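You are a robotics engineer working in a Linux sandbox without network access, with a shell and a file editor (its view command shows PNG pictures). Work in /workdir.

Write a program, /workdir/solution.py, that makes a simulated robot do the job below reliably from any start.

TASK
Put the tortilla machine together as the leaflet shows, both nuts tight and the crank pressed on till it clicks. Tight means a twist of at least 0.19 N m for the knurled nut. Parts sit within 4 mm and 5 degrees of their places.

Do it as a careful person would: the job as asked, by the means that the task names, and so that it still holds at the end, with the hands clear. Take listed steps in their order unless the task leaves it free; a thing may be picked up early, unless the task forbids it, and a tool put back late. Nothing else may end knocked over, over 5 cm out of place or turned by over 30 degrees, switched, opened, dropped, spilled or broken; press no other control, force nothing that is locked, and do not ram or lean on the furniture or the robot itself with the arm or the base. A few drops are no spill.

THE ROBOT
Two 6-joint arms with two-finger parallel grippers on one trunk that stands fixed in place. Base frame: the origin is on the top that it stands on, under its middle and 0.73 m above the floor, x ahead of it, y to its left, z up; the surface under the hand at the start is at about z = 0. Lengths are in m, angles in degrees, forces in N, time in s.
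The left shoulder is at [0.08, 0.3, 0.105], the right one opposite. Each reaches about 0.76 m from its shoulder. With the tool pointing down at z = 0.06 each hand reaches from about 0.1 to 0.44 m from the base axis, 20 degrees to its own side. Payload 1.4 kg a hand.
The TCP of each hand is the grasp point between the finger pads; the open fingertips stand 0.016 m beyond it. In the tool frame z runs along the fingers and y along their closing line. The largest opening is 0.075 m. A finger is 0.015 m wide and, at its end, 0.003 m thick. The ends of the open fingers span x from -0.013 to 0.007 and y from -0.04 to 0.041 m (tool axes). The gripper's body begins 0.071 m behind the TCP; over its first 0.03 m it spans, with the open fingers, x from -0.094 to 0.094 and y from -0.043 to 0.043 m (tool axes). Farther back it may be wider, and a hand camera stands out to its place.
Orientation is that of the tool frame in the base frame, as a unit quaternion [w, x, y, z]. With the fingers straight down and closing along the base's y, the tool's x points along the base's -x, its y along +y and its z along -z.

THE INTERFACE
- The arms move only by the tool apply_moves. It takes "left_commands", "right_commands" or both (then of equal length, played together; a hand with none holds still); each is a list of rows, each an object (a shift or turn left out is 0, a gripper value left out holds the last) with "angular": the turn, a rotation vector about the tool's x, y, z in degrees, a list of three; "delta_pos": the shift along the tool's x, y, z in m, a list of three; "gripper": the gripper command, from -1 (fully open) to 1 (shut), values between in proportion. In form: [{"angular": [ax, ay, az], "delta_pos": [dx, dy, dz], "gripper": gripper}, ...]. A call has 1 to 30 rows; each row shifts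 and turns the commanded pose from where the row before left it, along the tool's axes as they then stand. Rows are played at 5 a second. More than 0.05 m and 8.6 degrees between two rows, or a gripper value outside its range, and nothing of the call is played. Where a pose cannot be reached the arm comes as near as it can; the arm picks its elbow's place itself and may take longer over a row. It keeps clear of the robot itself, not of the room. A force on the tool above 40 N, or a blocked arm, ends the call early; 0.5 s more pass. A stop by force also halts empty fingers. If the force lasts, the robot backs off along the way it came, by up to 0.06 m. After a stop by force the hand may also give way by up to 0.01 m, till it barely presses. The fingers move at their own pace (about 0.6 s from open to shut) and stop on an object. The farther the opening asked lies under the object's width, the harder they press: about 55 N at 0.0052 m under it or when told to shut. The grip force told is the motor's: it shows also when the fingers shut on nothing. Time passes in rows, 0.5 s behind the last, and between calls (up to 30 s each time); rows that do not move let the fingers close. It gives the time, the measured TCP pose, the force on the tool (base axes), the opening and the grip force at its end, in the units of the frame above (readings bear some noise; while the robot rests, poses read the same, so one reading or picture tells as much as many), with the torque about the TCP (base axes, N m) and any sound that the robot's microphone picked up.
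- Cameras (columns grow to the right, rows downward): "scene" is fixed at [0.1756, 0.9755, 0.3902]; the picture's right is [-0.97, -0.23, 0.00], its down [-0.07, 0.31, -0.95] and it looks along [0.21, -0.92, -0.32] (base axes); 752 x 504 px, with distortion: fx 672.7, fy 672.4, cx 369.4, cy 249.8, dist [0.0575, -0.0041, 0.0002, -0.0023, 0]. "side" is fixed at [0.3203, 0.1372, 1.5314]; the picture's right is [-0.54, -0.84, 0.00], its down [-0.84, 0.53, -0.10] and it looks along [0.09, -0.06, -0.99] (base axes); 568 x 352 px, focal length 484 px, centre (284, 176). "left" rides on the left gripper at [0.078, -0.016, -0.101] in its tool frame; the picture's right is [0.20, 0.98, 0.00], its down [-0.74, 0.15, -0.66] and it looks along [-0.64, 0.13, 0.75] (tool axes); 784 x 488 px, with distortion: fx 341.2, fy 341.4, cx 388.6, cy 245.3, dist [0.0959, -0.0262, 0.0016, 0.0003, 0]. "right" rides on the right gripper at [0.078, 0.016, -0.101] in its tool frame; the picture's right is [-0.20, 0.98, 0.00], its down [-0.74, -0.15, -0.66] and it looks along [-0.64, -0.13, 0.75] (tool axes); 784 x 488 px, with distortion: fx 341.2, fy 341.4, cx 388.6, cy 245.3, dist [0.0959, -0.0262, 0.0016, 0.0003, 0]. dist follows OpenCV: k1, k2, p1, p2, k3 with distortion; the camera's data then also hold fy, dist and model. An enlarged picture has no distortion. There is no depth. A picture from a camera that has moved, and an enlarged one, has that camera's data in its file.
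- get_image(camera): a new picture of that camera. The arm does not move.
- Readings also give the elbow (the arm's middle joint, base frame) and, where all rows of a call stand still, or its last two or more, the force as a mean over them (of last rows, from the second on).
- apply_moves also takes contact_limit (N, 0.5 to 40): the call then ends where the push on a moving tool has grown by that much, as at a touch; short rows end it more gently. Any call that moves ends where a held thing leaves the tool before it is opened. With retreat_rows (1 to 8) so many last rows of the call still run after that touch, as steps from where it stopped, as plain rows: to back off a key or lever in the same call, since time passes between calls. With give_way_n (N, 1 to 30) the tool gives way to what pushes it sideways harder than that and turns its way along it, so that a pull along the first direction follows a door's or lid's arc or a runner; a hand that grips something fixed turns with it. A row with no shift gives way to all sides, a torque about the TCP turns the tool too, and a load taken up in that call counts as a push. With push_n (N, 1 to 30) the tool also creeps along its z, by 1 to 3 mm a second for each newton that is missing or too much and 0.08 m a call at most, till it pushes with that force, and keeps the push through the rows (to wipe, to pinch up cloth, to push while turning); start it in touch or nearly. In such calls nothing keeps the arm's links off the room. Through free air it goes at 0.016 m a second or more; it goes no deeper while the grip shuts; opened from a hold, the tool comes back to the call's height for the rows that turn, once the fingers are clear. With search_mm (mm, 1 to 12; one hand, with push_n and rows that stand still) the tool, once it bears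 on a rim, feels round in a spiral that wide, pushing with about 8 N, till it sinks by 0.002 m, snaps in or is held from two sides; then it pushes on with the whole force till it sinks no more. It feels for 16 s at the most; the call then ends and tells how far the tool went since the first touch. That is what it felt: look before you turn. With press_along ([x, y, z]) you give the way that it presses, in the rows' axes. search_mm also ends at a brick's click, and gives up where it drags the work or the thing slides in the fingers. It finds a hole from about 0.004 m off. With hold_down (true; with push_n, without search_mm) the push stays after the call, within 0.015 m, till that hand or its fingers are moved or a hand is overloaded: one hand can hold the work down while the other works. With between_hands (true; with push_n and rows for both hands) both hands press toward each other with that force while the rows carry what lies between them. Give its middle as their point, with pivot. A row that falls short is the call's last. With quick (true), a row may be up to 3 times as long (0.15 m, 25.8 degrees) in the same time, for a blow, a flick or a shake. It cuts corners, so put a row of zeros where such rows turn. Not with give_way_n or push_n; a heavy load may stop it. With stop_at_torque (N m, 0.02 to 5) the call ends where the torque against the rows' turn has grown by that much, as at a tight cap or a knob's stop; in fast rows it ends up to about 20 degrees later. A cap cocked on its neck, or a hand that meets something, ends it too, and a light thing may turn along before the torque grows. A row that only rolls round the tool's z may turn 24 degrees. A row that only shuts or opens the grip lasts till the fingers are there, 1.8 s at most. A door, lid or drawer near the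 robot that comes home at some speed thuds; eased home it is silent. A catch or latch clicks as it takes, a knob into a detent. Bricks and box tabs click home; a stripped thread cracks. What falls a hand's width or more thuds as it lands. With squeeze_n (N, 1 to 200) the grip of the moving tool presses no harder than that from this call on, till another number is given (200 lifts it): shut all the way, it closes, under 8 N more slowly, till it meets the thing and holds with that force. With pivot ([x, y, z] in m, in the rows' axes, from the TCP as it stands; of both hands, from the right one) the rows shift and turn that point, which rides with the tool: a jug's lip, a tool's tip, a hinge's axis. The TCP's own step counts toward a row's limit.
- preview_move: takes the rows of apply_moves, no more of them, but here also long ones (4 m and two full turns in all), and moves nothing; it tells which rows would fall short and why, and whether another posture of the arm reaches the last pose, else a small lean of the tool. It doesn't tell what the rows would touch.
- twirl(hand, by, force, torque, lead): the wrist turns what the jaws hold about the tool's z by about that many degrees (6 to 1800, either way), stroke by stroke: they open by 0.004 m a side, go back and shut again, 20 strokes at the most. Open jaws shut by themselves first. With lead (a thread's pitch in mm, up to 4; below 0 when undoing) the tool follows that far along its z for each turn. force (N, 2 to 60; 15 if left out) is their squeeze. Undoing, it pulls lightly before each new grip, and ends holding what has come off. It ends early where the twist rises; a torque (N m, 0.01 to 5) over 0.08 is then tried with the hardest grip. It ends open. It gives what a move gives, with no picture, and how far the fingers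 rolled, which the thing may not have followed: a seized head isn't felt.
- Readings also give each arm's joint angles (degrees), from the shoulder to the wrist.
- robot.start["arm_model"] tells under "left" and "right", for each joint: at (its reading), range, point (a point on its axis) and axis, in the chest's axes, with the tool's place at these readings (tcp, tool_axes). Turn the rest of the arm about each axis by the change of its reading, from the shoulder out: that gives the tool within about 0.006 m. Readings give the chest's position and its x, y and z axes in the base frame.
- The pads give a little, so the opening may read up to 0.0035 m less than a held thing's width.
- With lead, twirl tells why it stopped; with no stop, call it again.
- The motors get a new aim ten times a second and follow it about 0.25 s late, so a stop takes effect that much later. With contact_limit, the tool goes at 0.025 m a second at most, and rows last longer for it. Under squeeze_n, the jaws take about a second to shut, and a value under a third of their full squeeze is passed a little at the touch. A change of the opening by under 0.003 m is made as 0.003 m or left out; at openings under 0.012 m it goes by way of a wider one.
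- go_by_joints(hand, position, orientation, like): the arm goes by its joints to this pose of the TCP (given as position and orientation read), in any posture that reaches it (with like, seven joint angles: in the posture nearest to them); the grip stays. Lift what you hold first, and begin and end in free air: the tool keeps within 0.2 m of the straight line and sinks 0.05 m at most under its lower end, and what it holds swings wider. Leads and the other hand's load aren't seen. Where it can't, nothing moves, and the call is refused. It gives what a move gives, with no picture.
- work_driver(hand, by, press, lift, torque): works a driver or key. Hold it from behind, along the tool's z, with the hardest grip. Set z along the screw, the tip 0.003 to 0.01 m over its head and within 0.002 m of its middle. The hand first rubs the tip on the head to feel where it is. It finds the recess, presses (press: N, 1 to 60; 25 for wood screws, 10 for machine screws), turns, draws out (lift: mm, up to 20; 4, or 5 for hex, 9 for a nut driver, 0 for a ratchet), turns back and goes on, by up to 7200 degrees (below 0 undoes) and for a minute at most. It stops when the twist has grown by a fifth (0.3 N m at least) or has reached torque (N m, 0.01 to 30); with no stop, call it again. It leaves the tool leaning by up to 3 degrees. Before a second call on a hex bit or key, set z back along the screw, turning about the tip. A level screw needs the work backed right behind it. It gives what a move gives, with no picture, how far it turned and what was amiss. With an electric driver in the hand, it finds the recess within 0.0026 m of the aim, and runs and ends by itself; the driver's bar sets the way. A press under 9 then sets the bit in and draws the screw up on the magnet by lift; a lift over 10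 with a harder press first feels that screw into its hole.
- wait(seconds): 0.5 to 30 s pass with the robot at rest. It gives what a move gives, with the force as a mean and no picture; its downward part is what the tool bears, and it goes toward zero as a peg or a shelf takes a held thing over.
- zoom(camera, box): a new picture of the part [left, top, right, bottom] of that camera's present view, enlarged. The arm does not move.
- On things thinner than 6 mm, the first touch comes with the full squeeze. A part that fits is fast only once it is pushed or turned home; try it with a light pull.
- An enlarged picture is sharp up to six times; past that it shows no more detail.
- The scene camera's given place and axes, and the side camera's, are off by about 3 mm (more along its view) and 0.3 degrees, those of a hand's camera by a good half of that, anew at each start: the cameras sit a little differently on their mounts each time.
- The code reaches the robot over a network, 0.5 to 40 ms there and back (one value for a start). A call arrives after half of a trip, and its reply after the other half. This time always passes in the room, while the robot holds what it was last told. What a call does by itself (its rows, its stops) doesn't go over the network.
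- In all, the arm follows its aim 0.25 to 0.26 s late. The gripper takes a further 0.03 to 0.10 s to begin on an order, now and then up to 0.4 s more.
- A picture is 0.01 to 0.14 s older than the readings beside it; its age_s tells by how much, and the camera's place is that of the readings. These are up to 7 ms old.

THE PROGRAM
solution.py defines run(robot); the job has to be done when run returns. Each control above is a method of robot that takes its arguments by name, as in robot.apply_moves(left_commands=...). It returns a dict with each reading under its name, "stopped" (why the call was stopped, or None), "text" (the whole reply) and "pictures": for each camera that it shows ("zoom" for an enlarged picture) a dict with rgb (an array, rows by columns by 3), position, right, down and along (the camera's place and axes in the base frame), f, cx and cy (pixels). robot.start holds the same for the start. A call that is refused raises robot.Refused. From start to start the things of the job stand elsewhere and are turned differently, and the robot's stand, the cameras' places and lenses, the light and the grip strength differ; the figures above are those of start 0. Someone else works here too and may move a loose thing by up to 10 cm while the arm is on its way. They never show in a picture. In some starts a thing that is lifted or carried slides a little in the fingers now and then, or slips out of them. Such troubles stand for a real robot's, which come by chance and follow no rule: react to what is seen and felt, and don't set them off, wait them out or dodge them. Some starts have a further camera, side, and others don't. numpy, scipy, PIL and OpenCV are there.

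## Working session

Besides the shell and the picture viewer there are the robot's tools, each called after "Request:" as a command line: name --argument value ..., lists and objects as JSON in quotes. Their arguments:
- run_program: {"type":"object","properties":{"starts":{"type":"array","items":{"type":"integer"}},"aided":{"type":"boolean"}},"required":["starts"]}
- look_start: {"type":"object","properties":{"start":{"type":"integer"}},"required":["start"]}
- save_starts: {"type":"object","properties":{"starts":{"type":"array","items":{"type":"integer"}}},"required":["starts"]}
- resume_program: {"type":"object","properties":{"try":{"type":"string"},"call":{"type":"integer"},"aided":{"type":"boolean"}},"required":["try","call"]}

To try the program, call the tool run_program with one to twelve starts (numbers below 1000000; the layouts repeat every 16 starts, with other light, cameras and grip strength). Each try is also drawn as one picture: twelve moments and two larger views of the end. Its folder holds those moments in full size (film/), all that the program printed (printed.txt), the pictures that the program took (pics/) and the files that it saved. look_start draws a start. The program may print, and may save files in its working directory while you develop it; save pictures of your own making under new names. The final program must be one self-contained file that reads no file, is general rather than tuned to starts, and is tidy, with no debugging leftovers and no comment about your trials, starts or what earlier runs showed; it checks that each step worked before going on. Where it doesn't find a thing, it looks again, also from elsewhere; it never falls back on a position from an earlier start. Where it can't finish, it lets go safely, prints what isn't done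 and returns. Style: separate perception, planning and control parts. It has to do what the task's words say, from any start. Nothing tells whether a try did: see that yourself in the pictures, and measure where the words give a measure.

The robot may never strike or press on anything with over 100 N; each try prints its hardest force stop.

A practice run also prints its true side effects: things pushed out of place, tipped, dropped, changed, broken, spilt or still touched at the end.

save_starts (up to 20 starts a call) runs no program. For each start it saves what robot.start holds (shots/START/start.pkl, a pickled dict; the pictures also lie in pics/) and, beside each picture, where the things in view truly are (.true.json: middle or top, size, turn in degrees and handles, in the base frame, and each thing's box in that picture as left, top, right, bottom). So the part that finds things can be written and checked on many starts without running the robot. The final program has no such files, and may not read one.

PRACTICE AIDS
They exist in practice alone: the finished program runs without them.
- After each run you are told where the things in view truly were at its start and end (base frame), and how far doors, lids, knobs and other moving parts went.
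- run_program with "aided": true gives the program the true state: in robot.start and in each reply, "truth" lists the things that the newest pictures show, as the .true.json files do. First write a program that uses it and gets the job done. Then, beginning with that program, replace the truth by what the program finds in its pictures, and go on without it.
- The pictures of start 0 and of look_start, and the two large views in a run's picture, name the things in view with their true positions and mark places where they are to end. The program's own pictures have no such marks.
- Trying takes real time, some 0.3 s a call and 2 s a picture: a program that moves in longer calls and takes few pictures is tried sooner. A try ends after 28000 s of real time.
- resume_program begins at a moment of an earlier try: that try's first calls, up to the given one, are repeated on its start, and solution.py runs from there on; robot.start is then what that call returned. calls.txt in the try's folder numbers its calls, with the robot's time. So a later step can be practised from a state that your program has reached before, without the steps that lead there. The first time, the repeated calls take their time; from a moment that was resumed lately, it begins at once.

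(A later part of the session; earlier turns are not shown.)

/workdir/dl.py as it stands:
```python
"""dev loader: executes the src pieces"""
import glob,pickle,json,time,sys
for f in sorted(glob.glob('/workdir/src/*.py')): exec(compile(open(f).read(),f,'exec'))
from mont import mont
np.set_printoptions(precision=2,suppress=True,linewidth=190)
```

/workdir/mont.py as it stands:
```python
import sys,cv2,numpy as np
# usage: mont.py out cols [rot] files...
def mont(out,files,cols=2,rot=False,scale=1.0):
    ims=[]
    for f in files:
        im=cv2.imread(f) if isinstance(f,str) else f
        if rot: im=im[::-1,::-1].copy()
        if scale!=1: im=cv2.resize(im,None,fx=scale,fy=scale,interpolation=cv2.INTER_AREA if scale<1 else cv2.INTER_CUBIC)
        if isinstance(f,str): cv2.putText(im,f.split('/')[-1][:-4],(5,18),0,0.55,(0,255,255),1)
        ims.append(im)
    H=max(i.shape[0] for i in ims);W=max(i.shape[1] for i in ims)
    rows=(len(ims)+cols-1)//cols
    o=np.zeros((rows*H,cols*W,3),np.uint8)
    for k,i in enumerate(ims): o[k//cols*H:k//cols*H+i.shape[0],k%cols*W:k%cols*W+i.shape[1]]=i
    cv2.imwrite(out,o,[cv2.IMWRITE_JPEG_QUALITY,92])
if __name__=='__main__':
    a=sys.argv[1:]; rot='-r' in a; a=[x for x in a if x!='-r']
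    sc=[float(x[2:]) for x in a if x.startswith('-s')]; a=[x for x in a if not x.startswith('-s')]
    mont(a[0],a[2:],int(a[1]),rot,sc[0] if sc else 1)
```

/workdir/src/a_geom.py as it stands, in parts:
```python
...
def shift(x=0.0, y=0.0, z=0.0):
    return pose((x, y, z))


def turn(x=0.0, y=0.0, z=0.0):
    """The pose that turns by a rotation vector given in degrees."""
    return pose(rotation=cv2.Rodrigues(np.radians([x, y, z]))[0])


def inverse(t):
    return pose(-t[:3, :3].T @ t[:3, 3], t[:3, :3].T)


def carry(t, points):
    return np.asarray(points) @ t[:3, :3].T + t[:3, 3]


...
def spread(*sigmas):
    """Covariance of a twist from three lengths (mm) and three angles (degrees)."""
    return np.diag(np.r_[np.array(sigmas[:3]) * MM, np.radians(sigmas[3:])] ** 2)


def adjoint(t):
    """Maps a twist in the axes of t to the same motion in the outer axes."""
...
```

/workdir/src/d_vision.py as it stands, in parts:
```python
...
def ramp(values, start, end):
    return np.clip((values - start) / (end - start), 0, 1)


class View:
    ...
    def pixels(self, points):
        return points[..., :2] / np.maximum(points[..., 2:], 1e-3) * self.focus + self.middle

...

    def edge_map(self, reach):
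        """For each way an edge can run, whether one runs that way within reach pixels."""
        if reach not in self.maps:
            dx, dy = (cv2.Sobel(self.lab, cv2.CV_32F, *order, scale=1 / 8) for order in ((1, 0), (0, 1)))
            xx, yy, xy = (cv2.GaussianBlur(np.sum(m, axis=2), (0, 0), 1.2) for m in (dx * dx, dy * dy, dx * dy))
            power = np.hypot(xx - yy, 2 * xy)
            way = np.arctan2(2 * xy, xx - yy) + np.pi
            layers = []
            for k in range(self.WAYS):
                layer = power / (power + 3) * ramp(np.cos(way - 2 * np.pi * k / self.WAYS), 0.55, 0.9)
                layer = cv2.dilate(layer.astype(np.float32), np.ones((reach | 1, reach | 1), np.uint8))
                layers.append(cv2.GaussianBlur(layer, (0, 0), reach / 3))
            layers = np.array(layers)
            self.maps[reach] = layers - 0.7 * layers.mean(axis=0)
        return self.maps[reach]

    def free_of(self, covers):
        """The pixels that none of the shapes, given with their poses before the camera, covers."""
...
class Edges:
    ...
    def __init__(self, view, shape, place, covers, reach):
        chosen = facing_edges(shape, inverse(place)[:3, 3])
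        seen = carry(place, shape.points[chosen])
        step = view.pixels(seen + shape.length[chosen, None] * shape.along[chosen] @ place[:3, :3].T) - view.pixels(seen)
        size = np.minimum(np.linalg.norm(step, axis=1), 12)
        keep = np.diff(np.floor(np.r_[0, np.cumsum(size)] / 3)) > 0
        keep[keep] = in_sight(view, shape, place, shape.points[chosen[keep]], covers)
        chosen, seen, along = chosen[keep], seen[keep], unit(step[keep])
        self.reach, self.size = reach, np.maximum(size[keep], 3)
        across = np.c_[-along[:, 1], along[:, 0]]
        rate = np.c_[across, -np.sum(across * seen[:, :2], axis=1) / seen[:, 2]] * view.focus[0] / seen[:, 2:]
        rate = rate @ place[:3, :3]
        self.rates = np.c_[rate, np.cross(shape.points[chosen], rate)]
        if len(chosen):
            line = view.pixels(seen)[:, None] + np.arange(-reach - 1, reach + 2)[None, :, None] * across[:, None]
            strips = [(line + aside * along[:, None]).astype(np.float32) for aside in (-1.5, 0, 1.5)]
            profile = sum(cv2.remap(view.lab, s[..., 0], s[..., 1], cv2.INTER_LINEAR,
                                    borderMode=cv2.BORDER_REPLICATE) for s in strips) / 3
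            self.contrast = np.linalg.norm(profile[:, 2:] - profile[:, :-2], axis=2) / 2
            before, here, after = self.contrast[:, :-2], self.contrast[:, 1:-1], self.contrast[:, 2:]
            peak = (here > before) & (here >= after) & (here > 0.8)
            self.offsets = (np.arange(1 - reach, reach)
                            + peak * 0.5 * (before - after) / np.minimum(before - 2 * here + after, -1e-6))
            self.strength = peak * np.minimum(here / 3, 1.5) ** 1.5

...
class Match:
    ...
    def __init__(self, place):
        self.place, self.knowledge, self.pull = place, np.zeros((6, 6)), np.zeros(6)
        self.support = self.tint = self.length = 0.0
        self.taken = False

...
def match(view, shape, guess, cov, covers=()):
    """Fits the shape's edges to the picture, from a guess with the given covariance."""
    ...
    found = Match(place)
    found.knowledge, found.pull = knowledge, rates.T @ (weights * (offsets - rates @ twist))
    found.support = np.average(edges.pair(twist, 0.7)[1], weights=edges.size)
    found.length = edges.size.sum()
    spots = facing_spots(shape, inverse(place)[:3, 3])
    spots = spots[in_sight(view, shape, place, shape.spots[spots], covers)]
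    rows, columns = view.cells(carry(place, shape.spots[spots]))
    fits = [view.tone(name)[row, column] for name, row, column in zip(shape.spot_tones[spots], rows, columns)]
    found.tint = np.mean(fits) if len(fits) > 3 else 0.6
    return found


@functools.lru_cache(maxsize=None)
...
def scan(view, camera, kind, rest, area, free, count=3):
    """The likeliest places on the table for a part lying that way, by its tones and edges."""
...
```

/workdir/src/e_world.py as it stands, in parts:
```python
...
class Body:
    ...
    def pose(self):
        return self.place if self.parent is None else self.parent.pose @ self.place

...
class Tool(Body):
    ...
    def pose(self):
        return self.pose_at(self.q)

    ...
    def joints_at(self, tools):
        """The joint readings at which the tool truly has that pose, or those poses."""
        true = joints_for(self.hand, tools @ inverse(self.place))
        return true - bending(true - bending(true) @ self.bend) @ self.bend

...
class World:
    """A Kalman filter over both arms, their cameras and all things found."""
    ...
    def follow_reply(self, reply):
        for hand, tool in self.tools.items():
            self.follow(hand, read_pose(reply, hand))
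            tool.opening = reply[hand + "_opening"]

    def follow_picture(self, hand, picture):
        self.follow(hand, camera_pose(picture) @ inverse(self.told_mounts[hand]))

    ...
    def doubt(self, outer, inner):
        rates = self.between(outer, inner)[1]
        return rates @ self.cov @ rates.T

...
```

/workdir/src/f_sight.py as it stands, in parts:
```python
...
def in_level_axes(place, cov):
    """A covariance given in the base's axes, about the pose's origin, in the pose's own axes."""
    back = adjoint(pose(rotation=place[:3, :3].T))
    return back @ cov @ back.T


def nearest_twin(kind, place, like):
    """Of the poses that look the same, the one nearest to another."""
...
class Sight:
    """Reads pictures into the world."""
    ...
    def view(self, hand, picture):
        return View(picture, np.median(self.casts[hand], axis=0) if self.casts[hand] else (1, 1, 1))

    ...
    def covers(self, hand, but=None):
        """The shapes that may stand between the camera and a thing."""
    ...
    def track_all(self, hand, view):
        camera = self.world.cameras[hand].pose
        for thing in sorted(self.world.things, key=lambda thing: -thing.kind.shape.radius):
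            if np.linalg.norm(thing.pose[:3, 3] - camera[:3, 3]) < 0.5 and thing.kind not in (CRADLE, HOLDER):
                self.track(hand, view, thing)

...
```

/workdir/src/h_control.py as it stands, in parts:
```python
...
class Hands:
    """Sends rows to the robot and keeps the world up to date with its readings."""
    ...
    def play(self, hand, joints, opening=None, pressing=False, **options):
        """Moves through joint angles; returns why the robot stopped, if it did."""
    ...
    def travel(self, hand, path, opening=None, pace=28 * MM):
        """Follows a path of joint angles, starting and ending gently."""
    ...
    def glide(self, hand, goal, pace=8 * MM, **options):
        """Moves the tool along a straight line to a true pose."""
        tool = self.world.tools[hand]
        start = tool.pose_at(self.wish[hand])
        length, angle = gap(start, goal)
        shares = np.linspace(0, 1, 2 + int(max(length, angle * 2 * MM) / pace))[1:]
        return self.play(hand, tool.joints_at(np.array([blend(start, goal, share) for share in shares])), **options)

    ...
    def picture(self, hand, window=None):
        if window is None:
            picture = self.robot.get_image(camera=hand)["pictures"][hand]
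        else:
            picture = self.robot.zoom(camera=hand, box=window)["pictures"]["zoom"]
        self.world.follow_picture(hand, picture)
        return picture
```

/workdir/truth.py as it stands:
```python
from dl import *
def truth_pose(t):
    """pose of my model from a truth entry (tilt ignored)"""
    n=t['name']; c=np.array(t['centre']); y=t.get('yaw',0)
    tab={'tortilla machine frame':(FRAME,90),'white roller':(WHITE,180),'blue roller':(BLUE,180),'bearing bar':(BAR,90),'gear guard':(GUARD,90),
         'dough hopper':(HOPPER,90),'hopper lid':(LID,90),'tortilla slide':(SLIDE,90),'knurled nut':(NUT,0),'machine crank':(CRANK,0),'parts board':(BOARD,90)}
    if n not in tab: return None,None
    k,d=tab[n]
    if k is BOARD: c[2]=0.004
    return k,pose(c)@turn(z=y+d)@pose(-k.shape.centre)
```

Request:
run_program --starts '[15]'

```text
start 15: the program ran to its end; ended at 69 s after 52 calls; force stops 0; side effects: none; picture: runs/014_start15/film.png
truly, at the start (base frame, m): tortilla machine frame middle [0.325, -0.005, 0.062], turned -90.0 degrees; white roller middle [0.379, 0.322, 0.035], turned -179.0 degrees; blue roller middle [0.299, 0.332, 0.035], turned -179.0 degrees; bearing bar middle [0.445, 0.209, 0.022], turned -90.0 degrees; bearing bar middle [0.451, 0.128, 0.018], turned -28.0 degrees; gear guard middle [0.473, 0.354, 0.058], turned 0.0 degrees; dough hopper middle [0.476, -0.215, 0.034], turned -84.0 degrees; hopper lid middle [0.503, -0.422, 0.025], turned -77.0 degrees; tortilla slide middle [0.349, -0.221, 0.023], turned -84.0 degrees; knurled nut middle [0.386, 0.126, 0.011], turned -175.0 degrees; knurled nut middle [0.294, 0.168, 0.016], turned -90.0 degrees; machine crank middle [0.369, -0.378,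 0.018], turned 6.0 degrees; parts board middle [0.384, 0.284, 0.02], turned -90.0 degrees; parts board middle [0.414, -0.29, 0.004], turned -84.0 degrees; tortilla machine leaflet middle [0.625, 0.25, 0.133], turned -90.0 degrees; glass cloth middle [0.665, -0.242, 0.151], its own corners [[0.763, -0.305, 0.049], [0.587, -0.167, 0.047], [0.576, -0.179, 0.05], [0.745, -0.32, 0.05]], 13% lying open
truly, at the end (base frame, m): tortilla machine frame middle [0.325, -0.005, 0.062], turned -90.0 degrees; white roller middle [0.379, 0.322, 0.035], turned -179.0 degrees; blue roller middle [0.299, 0.332, 0.035], turned -179.0 degrees; bearing bar middle [0.445, 0.209, 0.022], turned -90.0 degrees; bearing bar middle [0.451, 0.128, 0.018], turned -28.0 degrees; gear guard middle [0.473, 0.354, 0.058], turned 0.0 degrees; dough hopper middle [0.476, -0.215, 0.034], turned -84.0 degrees; hopper lid middle [0.503, -0.422, 0.025], turned -77.0 degrees; tortilla slide middle [0.349, -0.221, 0.023], turned -84.0 degrees; knurled nut middle [0.386, 0.126, 0.011], turned -175.0 degrees; knurled nut middle [0.294, 0.168, 0.016], turned -90.0 degrees; machine crank middle [0.369, -0.378, 0.018], turned 6.0 degrees; parts board middle [0.384, 0.284, 0.02], turned -90.0 degrees; parts board middle [0.414, -0.29, 0.004], turned -84.0 degrees; tortilla machine leaflet middle [0.625, 0.25, 0.133], turned -90.0 degrees; second towel arm middle [0.657, -0.356, 0.28], turned to 77.0 degrees (shut 0.0, open 122.0)
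truly, parts that move: second towel arm turns from 0 (shut) to 122 (open) degrees: 77 at the start, 77 to 77 on the way, 77 at the end
[1.09 1.12]
```

```bash
cd /workdir && cat > solution.py <<'E'
import sys; sys.path.insert(0,'/workdir')
from dl import *
def run(robot):
    w=World(robot.start); H=Hands(robot,w); log=[]
    for h in HANDS: H.travel(h,[np.array([w.tools[h].q[0],-2,88,82,90,0.])],opening=0)
    for h in HANDS:
        for q in ([60,-8,92,83,90,0],[20,-8,92,83,90,0],[-20,-8,92,83,90,0],[-15,8,81,84,90,0],[12,8,81,84,90,0],[40,8,81,84,90,0]):
            q=np.array(q,float); H.travel(h,[q]); p=H.picture(h)
            log.append((h,{k:v for k,v in H.reply.items() if k not in('pictures','text')},p,H.reply.get('truth')))
        H.travel(h,[np.array([0,-8,92,83,90,0.])])
    pickle.dump(log,open('log.pkl','wb'))
    h='left'; g=pose((0.32,0.05,0.19))@turn(z=-44)@turn(y=152); t=w.tools[h]; H.travel(h,[t.joints_at(g)]); R=[]
    F=Hands.FRICTION
    for mode in ('lead','nolead','dither','small','slow'):
        H.FRICTION=F*(1 if mode in('lead','slow') else 0)
        for k in range(10):
            g2=shift(*np.random.normal(size=3)*0.0015)@g; q=t.joints_at(g2)
            for rep in range(2):
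                if mode in('lead','nolead'): H.glide(h,g2)
                elif mode=='slow': H.glide(h,g2,pace=0.0004)
                else:
                    A=1 if mode=='dither' else 0.5
                    H.play(h,[q+A*(-1)**i*(1-i/10) for i in range(10)]+[q])
                R.append((mode,rep,t.q-q,t.pose[:3,3]-g2[:3,3],H.aim[h],t.q))
    pickle.dump(R,open('ctl.pkl','wb'))
E
```

```text
(no output)
```

Request:
run_program --starts '[0,6,10,13,14]'

```text
start 0: the program ran to its end; ended at 227 s after 129 calls; force stops 0; side effects: none; picture: runs/015_start0/film.png
truly, at the start (base frame, m): tortilla machine frame middle [0.325, 0.045, 0.062], turned -90.0 degrees; white roller middle [0.375, 0.353, 0.035], turned -180.0 degrees; blue roller middle [0.295, 0.364, 0.035], turned -180.0 degrees; bearing bar middle [0.446, 0.171, 0.018], turned 153.0 degrees; bearing bar middle [0.432, 0.434, 0.022], turned -174.0 degrees; gear guard middle [0.469, 0.385, 0.058], turned 0.0 degrees; dough hopper middle [0.494, -0.234, 0.032], turned -93.0 degrees; hopper lid middle [0.462, -0.392, 0.025], turned -128.0 degrees; tortilla slide middle [0.323, -0.198, 0.023], turned -94.0 degrees; knurled nut middle [0.436, 0.292, 0.016], turned 30.0 degrees; knurled nut middle [0.289, 0.2, 0.016], turned -90.0 degrees; machine crank middle [0.315, -0.356, 0.018], turned -4.0 degrees; parts board middle [0.38, 0.315, 0.02], turned -90.0 degrees; parts board middle [0.375, -0.277, 0.004], turned -94.0 degrees; tortilla machine leaflet middle [0.625, 0.3, 0.133], turned -90.0 degrees; glass cloth middle [0.665, -0.192, 0.151], its own corners [[0.763, -0.255, 0.049], [0.587, -0.117, 0.047], [0.576, -0.129, 0.05], [0.745, -0.27, 0.05]], 13% lying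 open
truly, at the end (base frame, m): tortilla machine frame middle [0.325, 0.045, 0.062], turned -90.0 degrees; white roller middle [0.375, 0.353, 0.035], turned -180.0 degrees; blue roller middle [0.295, 0.364, 0.035], turned -180.0 degrees; bearing bar middle [0.446, 0.171, 0.018], turned 153.0 degrees; bearing bar middle [0.432, 0.434, 0.022], turned -174.0 degrees; gear guard middle [0.469, 0.385, 0.058], turned 0.0 degrees; dough hopper middle [0.494, -0.234, 0.032], turned -93.0 degrees; hopper lid middle [0.462, -0.392, 0.025], turned -128.0 degrees; tortilla slide middle [0.323, -0.198, 0.023], turned -94.0 degrees; knurled nut middle [0.436, 0.292, 0.016], turned 30.0 degrees; knurled nut middle [0.289, 0.2, 0.016], turned -90.0 degrees; machine crank middle [0.315, -0.356, 0.018], turned -4.0 degrees; parts board middle [0.375, -0.277, 0.004], turned -94.0 degrees; parts board middle [0.38, 0.315, 0.02], turned -90.0 degrees; second towel arm middle [0.657, -0.306, 0.28], turned to 77.0 degrees (shut 0.0, open 122.0); pot cloth middle [0.656, -0.434, 0.222], its own corners [[0.739, -0.352, 0.134], [0.563, -0.482, 0.12], [0.57, -0.512, 0.143], [0.751, -0.377, 0.127]], 14% lying open
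truly, parts that move: second towel arm turns from 0 (shut) to 122 (open) degrees: 77 at the start, 77 to 77 on the way, 77 at the end

start 6: the program ran to its end; ended at 230 s after 129 calls; force stops 0; side effects: none; picture: runs/015_start6/film.png
truly, at the start (base frame, m): tortilla machine frame middle [0.325, -0.055, 0.062], turned -90.0 degrees; white roller middle [0.375, 0.253, 0.035], turned -180.0 degrees; blue roller middle [0.295, 0.264, 0.035], turned -180.0 degrees; bearing bar middle [0.44, 0.14, 0.022], turned -90.0 degrees; bearing bar middle [0.463, 0.06, 0.018], turned -37.0 degrees; gear guard middle [0.469, 0.285, 0.058], turned 0.0 degrees; dough hopper middle [0.509, -0.26, 0.033], turned 93.0 degrees; hopper lid middle [0.488, -0.516, 0.025], turned 171.0 degrees; tortilla slide middle [0.353, -0.321, 0.023], turned -82.0 degrees; knurled nut middle [0.428, 0.274, 0.016], turned 168.0 degrees; knurled nut middle [0.289, 0.1, 0.016], turned -90.0 degrees; machine crank middle [0.378, -0.478, 0.018], turned 8.0 degrees; parts board middle [0.38, 0.215, 0.02], turned -90.0 degrees; parts board middle [0.42, -0.388, 0.004], turned -82.0 degrees; tortilla machine leaflet middle [0.623, 0.184, 0.133], turned -90.0 degrees; glass cloth middle [0.665, -0.292, 0.151], its own corners [[0.763, -0.355, 0.049], [0.587, -0.217, 0.047], [0.576, -0.229, 0.05], [0.745, -0.37, 0.05]], 13% lying open
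truly, at the end (base frame, m): tortilla machine frame middle [0.325, -0.055, 0.062], turned -90.0 degrees; white roller middle [0.375, 0.253, 0.035], turned -180.0 degrees; blue roller middle [0.295, 0.264, 0.035], turned -180.0 degrees; bearing bar middle [0.44, 0.14, 0.022], turned -90.0 degrees; bearing bar middle [0.463, 0.06, 0.018], turned -37.0 degrees; gear guard middle [0.469, 0.285, 0.058], turned 0.0 degrees; dough hopper middle [0.509, -0.26, 0.033], turned 93.0 degrees; hopper lid middle [0.488, -0.516, 0.025], turned 171.0 degrees; tortilla slide middle [0.353, -0.321, 0.023], turned -82.0 degrees; knurled nut middle [0.428, 0.274, 0.016], turned 168.0 degrees; knurled nut middle [0.289, 0.1, 0.016], turned -90.0 degrees; machine crank middle [0.378, -0.478, 0.018], turned 8.0 degrees; parts board middle [0.38, 0.215, 0.02], turned -90.0 degrees; parts board middle [0.42, -0.388, 0.004], turned -82.0 degrees; tortilla machine leaflet middle [0.623, 0.184, 0.133], turned -90.0 degrees; glass cloth middle [0.665, -0.292, 0.151], its own corners [[0.763, -0.355, 0.049], [0.587, -0.217, 0.047], [0.576, -0.229, 0.05], [0.745, -0.37, 0.05]], 13% lying open
truly, parts that move: second towel arm turns from 0 (shut) to 122 (open) degrees: 77 at the start, 77 to 77 on the way, 77 at the end; lowest towel arm turns from 0 (shut) to 122 (open) degrees: 42 at the start, 42 to 42 on the way, 42 at the end

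start 10: the program ran to its end; ended at 228 s after 129 calls; force stops 0; side effects: none; picture: runs/015_start10/film.png
truly, at the start (base frame, m): tortilla machine frame middle [0.325, 0.045, 0.062], turned -90.0 degrees; white roller middle [0.375, 0.353, 0.035], turned -180.0 degrees; blue roller middle [0.295, 0.364, 0.035], turned -180.0 degrees; bearing bar middle [0.44, 0.24, 0.022], turned -90.0 degrees; bearing bar middle [0.44, 0.188, 0.022], turned -90.0 degrees; gear guard middle [0.469, 0.385, 0.058], turned 0.0 degrees; dough hopper middle [0.475, -0.2, 0.034], turned -101.0 degrees; hopper lid middle [0.488, -0.421, 0.025], turned 137.0 degrees; tortilla slide middle [0.351, -0.17, 0.023], turned -101.0 degrees; knurled nut middle [0.456, 0.287, 0.016], turned 112.0 degrees; knurled nut middle [0.157, 0.163, 0.008], turned -97.0 degrees; machine crank middle [0.325, -0.325, 0.018], turned -11.0 degrees; parts board middle [0.38, 0.315, 0.02], turned -90.0 degrees; parts board middle [0.393, -0.254, 0.004], turned -101.0 degrees; tortilla machine leaflet middle [0.618, 0.294, 0.133], turned -90.0 degrees; glass cloth middle [0.665, -0.192, 0.151], its own corners [[0.763, -0.255, 0.049], [0.587, -0.117, 0.047], [0.576, -0.129, 0.05], [0.745, -0.27, 0.05]], 13% lying open
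truly, at the end (base frame, m): tortilla machine frame middle [0.325, 0.045, 0.062], turned -90.0 degrees; white roller middle [0.375, 0.353, 0.035], turned -180.0 degrees; blue roller middle [0.295, 0.364, 0.035], turned -180.0 degrees; bearing bar middle [0.44, 0.24, 0.022], turned -90.0 degrees; bearing bar middle [0.44, 0.188, 0.022], turned -90.0 degrees; gear guard middle [0.469, 0.385, 0.058], turned 0.0 degrees; dough hopper middle [0.475, -0.2, 0.034], turned -101.0 degrees; hopper lid middle [0.488, -0.421, 0.025], turned 137.0 degrees; tortilla slide middle [0.351, -0.17, 0.023], turned -101.0 degrees; knurled nut middle [0.456, 0.287, 0.016], turned 112.0 degrees; knurled nut middle [0.157, 0.163, 0.008], turned -97.0 degrees; machine crank middle [0.325, -0.325, 0.018], turned -11.0 degrees; parts board middle [0.393, -0.254, 0.004], turned -101.0 degrees; parts board middle [0.38, 0.315, 0.02], turned -90.0 degrees; second towel arm middle [0.657, -0.306, 0.28], turned to 77.0 degrees (shut 0.0, open 122.0); tortilla machine leaflet middle [0.618, 0.294, 0.133], turned -90.0 degrees
truly, parts that move: second towel arm turns from 0 (shut) to 122 (open) degrees: 77 at the start, 77 to 77 on the way, 77 at the end

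start 13: the program ran to its end; ended at 229 s after 129 calls; force stops 0; side effects: none; picture: runs/015_start13/film.png
truly, at the start (base frame, m): tortilla machine frame middle [0.325, 0.045, 0.062], turned -90.0 degrees; white roller middle [0.375, 0.353, 0.035], turned -180.0 degrees; blue roller middle [0.295, 0.364, 0.035], turned -180.0 degrees; bearing bar middle [0.44, 0.24, 0.022], turned -90.0 degrees; bearing bar middle [0.434, 0.314, 0.022], turned 1.0 degrees; gear guard middle [0.469, 0.385, 0.058], turned 0.0 degrees; dough hopper middle [0.483, -0.208, 0.034], turned -93.0 degrees; hopper lid middle [0.509, -0.354, 0.025], turned -99.0 degrees; tortilla slide middle [0.356, -0.193, 0.023], turned -93.0 degrees; knurled nut middle [0.488, 0.306, 0.016], turned 176.0 degrees; knurled nut middle [0.221, 0.301, 0.008], turned -158.0 degrees; machine crank middle [0.35, -0.351, 0.018], turned -3.0 degrees; parts board middle [0.38, 0.315, 0.02], turned -90.0 degrees; parts board middle [0.409, -0.272, 0.004], turned -93.0 degrees; tortilla machine leaflet middle [0.625, 0.3, 0.133], turned -90.0 degrees; glass cloth middle [0.665, -0.192, 0.151], its own corners [[0.763, -0.255, 0.049], [0.587, -0.117, 0.047], [0.576, -0.129, 0.05], [0.745, -0.27, 0.05]], 13% lying open
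truly, at the end (base frame, m): tortilla machine frame middle [0.325, 0.045, 0.062], turned -90.0 degrees; white roller middle [0.375, 0.353, 0.035], turned -180.0 degrees; blue roller middle [0.295, 0.364, 0.035], turned -180.0 degrees; bearing bar middle [0.44, 0.24, 0.022], turned -90.0 degrees; bearing bar middle [0.434, 0.314, 0.022], turned 1.0 degrees; gear guard middle [0.469, 0.385, 0.058], turned 0.0 degrees; dough hopper middle [0.483, -0.208, 0.034], turned -93.0 degrees; hopper lid middle [0.509, -0.354, 0.025], turned -99.0 degrees; tortilla slide middle [0.356, -0.193, 0.023], turned -93.0 degrees; knurled nut middle [0.488, 0.306, 0.016], turned 176.0 degrees; knurled nut middle [0.221, 0.301, 0.008], turned -158.0 degrees; machine crank middle [0.35, -0.351, 0.018], turned -3.0 degrees; parts board middle [0.409, -0.272, 0.004], turned -93.0 degrees; parts board middle [0.38, 0.315, 0.02], turned -90.0 degrees; second towel arm middle [0.657, -0.306, 0.28], turned to 77.0 degrees (shut 0.0, open 122.0); pot cloth middle [0.656, -0.434, 0.222], its own corners [[0.739, -0.352, 0.134], [0.563, -0.482, 0.12], [0.57, -0.512, 0.143], [0.751, -0.377, 0.127]], 14% lying open
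truly, parts that move: second towel arm turns from 0 (shut) to 122 (open) degrees: 77 at the start, 77 to 77 on the way, 77 at the end

start 14: the program ran to its end; ended at 231 s after 129 calls; force stops 0; side effects: none; picture: runs/015_start14/film.png
truly, at the start (base frame, m): tortilla machine frame middle [0.325, -0.055, 0.062], turned -90.0 degrees; white roller middle [0.375, 0.253, 0.035], turned -180.0 degrees; blue roller middle [0.295, 0.264, 0.035], turned -180.0 degrees; bearing bar middle [0.44, 0.14, 0.022], turned -90.0 degrees; bearing bar middle [0.44, 0.088, 0.022], turned -90.0 degrees; gear guard middle [0.469, 0.285, 0.058], turned 0.0 degrees; dough hopper middle [0.467, -0.298, 0.033], turned -120.0 degrees; hopper lid middle [0.472, -0.505, 0.025], turned -83.0 degrees; tortilla slide middle [0.317, -0.356, 0.023], turned -83.0 degrees; knurled nut middle [0.446, 0.198, 0.016], turned -121.0 degrees; machine crank middle [0.34, -0.513, 0.018], turned 7.0 degrees; parts board middle [0.38, 0.215, 0.02], turned -90.0 degrees; parts board middle [0.383, -0.424, 0.004], turned -83.0 degrees; tortilla machine leaflet middle [0.62, 0.156, 0.133], turned -91.0 degrees; glass cloth middle [0.665, -0.292, 0.151], its own corners [[0.763, -0.355, 0.049], [0.587, -0.217, 0.047], [0.576, -0.229, 0.05], [0.745, -0.37, 0.05]], 13% lying open; second towel arm middle [0.657, -0.406, 0.28], turned to 77.0 degrees (shut 0.0, open 122.0)
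truly, at the end (base frame, m): tortilla machine frame middle [0.325, -0.055, 0.062], turned -90.0 degrees; white roller middle [0.375, 0.253, 0.035], turned -180.0 degrees; blue roller middle [0.295, 0.264, 0.035], turned -180.0 degrees; bearing bar middle [0.44, 0.14, 0.022], turned -90.0 degrees; bearing bar middle [0.44, 0.088, 0.022], turned -90.0 degrees; gear guard middle [0.469, 0.285, 0.058], turned 0.0 degrees; dough hopper middle [0.467, -0.298, 0.033], turned -120.0 degrees; hopper lid middle [0.472, -0.505, 0.025], turned -83.0 degrees; tortilla slide middle [0.317, -0.356, 0.023], turned -83.0 degrees; knurled nut middle [0.446, 0.198, 0.016], turned -121.0 degrees; knurled nut middle [0.289, 0.1, 0.016], turned -90.0 degrees; machine crank middle [0.34, -0.513, 0.018], turned 7.0 degrees; parts board middle [0.383, -0.424, 0.004], turned -83.0 degrees; parts board middle [0.38, 0.215, 0.02], turned -90.0 degrees; tortilla machine leaflet middle [0.62, 0.156, 0.133], turned -91.0 degrees; glass cloth middle [0.665, -0.292, 0.151], its own corners [[0.763, -0.355, 0.049], [0.587, -0.217, 0.047], [0.576, -0.229, 0.05], [0.745, -0.37, 0.05]], 13% lying open
truly, parts that move: second towel arm turns from 0 (shut) to 122 (open) degrees: 77 at the start, 77 to 77 on the way, 77 at the end; lowest towel arm turns from 0 (shut) to 122 (open) degrees: 42 at the start, 42 to 42 on the way, 42 at the end
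```

```bash
cd /workdir && cat > t9.py <<'E'
from dl import *
for s in (0,6,10,13,14):
    R=pickle.load(open(f'runs/015_start{s}/ctl.pkl','rb'))
    for m in ('lead','nolead','dither','small','slow'):
        o=[]
        for rep in (0,1):
            a=np.array([r[3] for r in R if r[0]==m and r[1]==rep])*1e3; o.append(np.sqrt((a**2).mean(0)))
        q=np.array([r[2] for r in R if r[0]==m])
        print(s,'%-7s'%m,*o,np.sqrt((q**2).mean(0)))
E
python t9.py; cat runs/015_start0/calls.txt | tail -3 | cut -c1-300
```

```text
0 lead    [0.94 0.85 0.47] [0.79 0.9  0.79] [0.18 0.14 0.25 0.29 0.28 0.2 ]
0 nolead  [0.83 0.5  1.53] [0.51 0.55 0.88] [0.09 0.25 0.32 0.21 0.16 0.17]
0 dither  [0.35 0.51 0.7 ] [0.49 0.51 0.67] [0.09 0.11 0.21 0.17 0.13 0.14]
0 small   [0.38 0.39 0.48] [0.49 0.27 0.67] [0.09 0.09 0.17 0.12 0.13 0.09]
0 slow    [0.87 0.61 0.56] [0.57 0.88 0.49] [0.13 0.22 0.27 0.29 0.14 0.28]
6 lead    [1.02 0.92 0.71] [0.57 0.52 0.63] [0.14 0.22 0.34 0.24 0.29 0.23]
6 nolead  [0.86 0.88 1.27] [0.47 0.62 0.94] [0.16 0.31 0.25 0.18 0.2  0.19]
6 dither  [0.7  0.46 1.05] [0.82 0.51 0.53] [0.14 0.15 0.2  0.18 0.14 0.11]
6 small   [0.27 0.43 0.45] [0.63 0.37 0.69] [0.09 0.1  0.15 0.15 0.14 0.11]
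6 slow    [0.88 1.14 0.64] [0.67 0.71 0.62] [0.17 0.15 0.18 0.25 0.24 0.19]
10 lead    [0.92 0.9  0.76] [0.64 0.63 0.74] [0.17 0.14 0.16 0.18 0.25 0.18]
10 nolead  [1.32 1.06 1.14] [0.68 0.81 0.76] [0.16 0.25 0.2  0.19 0.2  0.24]
10 dither  [0.74 0.99 1.13] [0.6  0.9  1.23] [0.12 0.18 0.31 0.18 0.17 0.18]
10 small   [0.44 0.6  0.68] [0.78 0.51 0.72] [0.1  0.17 0.18 0.18 0.1  0.18]
10 slow    [0.92 0.88 0.54] [0.93 0.92 0.71] [0.18 0.26 0.34 0.29 0.18 0.21]
13 lead    [0.88 0.71 1.22] [0.57 0.51 0.81] [0.17 0.13 0.27 0.19 0.31 0.17]
13 nolead  [1.07 0.92 1.91] [0.53 0.73 1.37] [0.15 0.28 0.34 0.26 0.13 0.21]
13 dither  [0.85 0.45 1.32] [0.58 0.47 1.33] [0.13 0.18 0.12 0.13 0.13 0.12]
13 small   [0.31 0.37 1.07] [0.37 0.4  0.67] [0.08 0.08 0.21 0.19 0.12 0.08]
13 slow    [0.73 0.8  0.9 ] [0.91 0.66 0.6 ] [0.13 0.22 0.3  0.22 0.23 0.15]
14 lead    [1.01 0.68 1.1 ] [0.64 0.59 0.52] [0.13 0.21 0.35 0.27 0.2  0.29]
14 nolead  [0.51 1.28 1.35] [0.69 0.47 0.76] [0.12 0.3  0.32 0.23 0.13 0.17]
14 dither  [0.33 0.5  0.85] [0.52 0.41 0.84] [0.1  0.17 0.3  0.25 0.12 0.11]
14 small   [0.53 0.59 0.84] [0.43 0.78 0.63] [0.12 0.15 0.22 0.22 0.12 0.15]
14 slow    [0.81 1.12 0.75] [1.13 0.74 0.74] [0.2  0.13 0.19 0.23 0.2  0.19]
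127 221.7 s apply_moves
128 225.0 s apply_moves
129 226.5 s apply_moves
```

```bash
cd /workdir
python - <<'E'
s=open('/workdir/src/d_vision.py').read()
a=s.index("            strips = [(line"); b=s.index("            before, here, after")
s=s[:a]+'''            strips = [cv2.remap(view.lab, (line + aside * along[:, None]).astype(np.float32), None, cv2.INTER_LINEAR,
                                borderMode=cv2.BORDER_REPLICATE) for aside in (-1.5, 0, 1.5)]
            profile = sum(strips) / 3
            contrast = np.linalg.norm(profile[:, 2:] - profile[:, :-2], axis=2) / 2
            lengthwise = np.linalg.norm(strips[2] - strips[0], axis=2)[:, 1:-1] / 3
            self.contrast = contrast * ramp(lengthwise / (contrast + 0.5), 0.6, 0.25)
'''+s[b:]
s=s.replace('''before, here, after = self.contrast[:, :-2], self.contrast[:, 1:-1], self.contrast[:, 2:]''','''before, here, after = contrast[:, :-2], contrast[:, 1:-1], contrast[:, 2:]''')
s=s.replace("self.strength = peak * np.minimum(here / 3, 1.5) ** 1.5","self.strength = peak * np.minimum(self.contrast[:, 1:-1] / 3, 1.5) ** 1.5")
s=s.replace("        self.reach, self.size = reach, np.maximum(size[keep], 3)","        self.reach, self.size, self.pixels = reach, np.maximum(size[keep], 3), view.pixels(seen)")
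s=s.replace("line = view.pixels(seen)[:, None] +","line = self.pixels[:, None] +")
s=s.replace('''    found.tint = np.mean(fits) if len(fits) > 3 else 0.6
''','''    found.tint = np.mean(fits) if len(fits) > 3 else 0.6
    inner = np.linalg.norm(np.c_[columns, rows][:, None] - edges.pixels, axis=2).min(axis=1, initial=99) > 3.5
    found.clutter = np.sum(ramp(view.slope[rows, columns][inner], 2, 4)) / (inner.sum() + 3)
''')
s=s.replace("self.support = self.tint = self.length = 0.0","self.support = self.tint = self.clutter = self.length = 0.0")
s=s.replace('''    def edge_map(self''','''    @functools.cached_property
    def slope(self):
        return np.hypot(*(cv2.Sobel(self.lab[..., 0], cv2.CV_32F, *order, scale=1 / 8) for order in ((1, 0), (0, 1))))

    def edge_map(self''')
open('/workdir/src/d_vision.py','w').write(s)
E
cat >> devtools.py <<'E'
def truth_list(s):
    T={}
    for f in glob.glob(f'/workdir/shots/{s%16}/pics/*.true.json'):
        j=json.load(open(f)); j=j['things'] if isinstance(j,dict) else j
        for t in j:
            if 'centre' in t: T[t['name'],tuple(t['centre'])]=t
    out=list(T.values())
    if s%16==14 and sum(t['name']=='knurled nut' for t in out)<2: out.append({'name':'knurled nut','centre':[0.289,0.1,0.016],'yaw':0})
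    return out
def survey_log(s): return pickle.load(open(glob.glob(f'/workdir/runs/01[45]_start{s}/log.pkl')[0],'rb'))
E
cat > t10.py <<'E'
from devtools import *
F=[]
for s in (0,6,10,13,14,15):
    L=survey_log(s); st=pickle.load(open(f'shots/{s}/start.pkl','rb')); TR=[truth_pose(t) for t in truth_list(s)]; TR=[x for x in TR if x[0]]
    w=World(st); si=Sight(w,st)
    for k,T in TR:
        if k in (FRAME,SLIDE,BLUE): w.add(k,T,spread(1,1,.5,.2,.2,.5))
    V=[si.view(h,p) for h,r,p,_ in L]
    for rep in range(2):
        for (h,r,p,_),v in zip(L,V):
            w.follow_reply(r); w.follow_picture(h,p); si.track_all(h,v)
            if rep==0: continue
            cam=w.cameras[h]; covers=si.covers(h); free=v.free_of([c[:2] for c in covers])
            for kind in (GUARD,WHITE,LID,HOPPER,BAR,CRANK,NUT,BOARD):
                for sc,place in scan(v,cam.pose,kind,kind.rests[0],TABLE,free):
                    lever=adjoint(inverse(place)@cam.pose); cov=lever@w.doubt(None,cam)@lever.T; tilt=.3 if kind in FIXED else 5
                    m=match(v,kind.shape,inverse(cam.pose)@place,cov+in_level_axes(place,spread(6,6,5,tilt,tilt,7)),covers)
                    P=cam.pose@m.place
                    d=min((np.linalg.norm(carry(P,kind.shape.centre)-carry(T,kind.shape.centre)),gap(nearest_twin(kind,T,P),P)[1]) for k,T in TR if k is kind)
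                    F.append((s,kind.name,d[0],d[1],sc,m.support,m.tint,m.clutter,m.length,np.linalg.norm(m.place[:3,3]),P[:3,3]))
pickle.dump(F,open('v/F.pkl','wb'))
E
cat > t11.py <<'E'
from dl import *
F=pickle.load(open('v/F.pkl','rb'))
for n in dict.fromkeys(f[1] for f in F):
    for lab,sel in (('true',lambda f:f[2]<0.012 and f[3]<16),('near',lambda f:f[2]<0.045 and not(f[2]<0.012 and f[3]<16)),('false',lambda f:f[2]>=0.045)):
        a=np.array([f[4:10] for f in F if f[1]==n and sel(f)])
        if not len(a): continue
        pc=[10,50,90] if lab=='true' else [50,90,100]
        print('%-12s %-5s %3d'%(n,lab,len(a)),'scan',np.percentile(a[:,0],pc),'sup',np.percentile(a[:,1],pc),'tint',np.percentile(a[:,2],[10,50,90]),'clut',np.percentile(a[:,3],[10,50,90]), [sum(1 for f in F if f[1]==n and sel(f) and f[0]==s) for s in (0,6,10,13,14,15)] if lab=='true' else '')
E
time python t10.py && python t11.py
```

```text
white roller true   23 scan [0.47 0.49 0.52] sup [0.69 0.73 0.76] tint [0.91 0.96 0.98] clut [0.06 0.09 0.12] [4, 2, 4, 3, 5, 5]
white roller near   30 scan [0.41 0.5  0.51] sup [0.6  0.77 0.77] tint [0.79 0.92 0.98] clut [0.05 0.1  0.14] 
white roller false 163 scan [0.33 0.4  0.46] sup [0.4  0.56 0.67] tint [0.41 0.65 0.94] clut [0.05 0.18 0.4 ] 
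lid          true   33 scan [0.28 0.47 0.52] sup [0.55 0.61 0.69] tint [0.87 0.92 0.96] clut [0.   0.02 0.09] [5, 5, 8, 8, 0, 7]
lid          near   27 scan [0.33 0.54 0.54] sup [0.52 0.73 0.74] tint [0.7  0.92 0.97] clut [0.   0.02 0.11] 
lid          false  99 scan [0.3  0.44 0.53] sup [0.47 0.58 0.67] tint [0.12 0.3  0.87] clut [0.   0.34 0.45] 
hopper       true   45 scan [0.35 0.51 0.56] sup [0.7  0.74 0.77] tint [0.98 1.   1.  ] clut [0.   0.01 0.06] [10, 8, 9, 8, 3, 7]
hopper       near   50 scan [0.42 0.46 0.59] sup [0.48 0.76 0.8 ] tint [0.6  0.89 1.  ] clut [0.   0.03 0.18] 
hopper       false 121 scan [0.41 0.46 0.52] sup [0.43 0.54 0.62] tint [0.44 0.7  0.9 ] clut [0.   0.25 0.42] 
bearing bar  true   66 scan [0.43 0.49 0.6 ] sup [0.78 0.83 0.88] tint [0.84 0.98 1.  ] clut [0. 0. 0.] [11, 11, 12, 13, 6, 13]
bearing bar  near   20 scan [0.52 0.57 0.62] sup [0.82 0.86 0.86] tint [0.83 0.98 0.99] clut [0.   0.   0.09] 
bearing bar  false 130 scan [0.4  0.45 0.61] sup [0.54 0.66 0.73] tint [0.23 0.75 0.99] clut [0.   0.15 0.36] 
crank        true   20 scan [0.3  0.45 0.5 ] sup [0.68 0.75 0.79] tint [0.85 0.93 0.97] clut [0.03 0.2  0.44] [5, 4, 5, 2, 0, 4]
crank        near    6 scan [0.43 0.49 0.51] sup [0.66 0.7  0.72] tint [0.68 0.91 0.92] clut [0.26 0.4  0.44] 
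crank        false 153 scan [0.31 0.39 0.45] sup [0.38 0.46 0.64] tint [0.3  0.58 0.78] clut [0.01 0.16 0.51] 
nut          true  102 scan [0.33 0.46 0.62] sup [0.83 0.89 0.9 ] tint [0.94 0.97 0.99] clut [0.   0.   0.01] [23, 12, 18, 12, 23, 14]
nut          near   19 scan [0.47 0.65 0.7 ] sup [0.85 0.88 0.89] tint [0.76 0.96 0.99] clut [0. 0. 0.] 
nut          false  57 scan [0.19 0.23 0.3 ] sup [0.31 0.38 0.57] tint [0.64 0.83 0.93] clut [0.   0.   0.23] 
board        true   34 scan [0.29 0.36 0.51] sup [0.56 0.65 0.77] tint [0.61 0.68 0.76] clut [0.06 0.1  0.17] [6, 6, 8, 4, 3, 7]
board        near   73 scan [0.3  0.42 0.5 ] sup [0.56 0.77 0.86] tint [0.42 0.63 0.77] clut [0.06 0.09 0.17] 
board        false 106 scan [0.3  0.43 0.48] sup [0.45 0.64 0.85] tint [0.32 0.67 0.91] clut [0.02 0.06 0.12] 
gear guard   true   16 scan [0.52 0.56 0.58] sup [0.56 0.72 0.74] tint [0.68 0.75 0.82] clut [0.06 0.06 0.08] [3, 1, 0, 1, 6, 5]
gear guard   near   68 scan [0.55 0.59 0.62] sup [0.56 0.75 0.79] tint [0.78 0.85 0.96] clut [0.   0.01 0.06] 
gear guard   false  13 scan [0.2  0.35 0.36] sup [0.31 0.47 0.61] tint [0.15 0.64 0.8 ] clut [0.   0.11 0.2 ] 
real	2m42.696s
user	4m11.931s
sys	0m1.038s
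```

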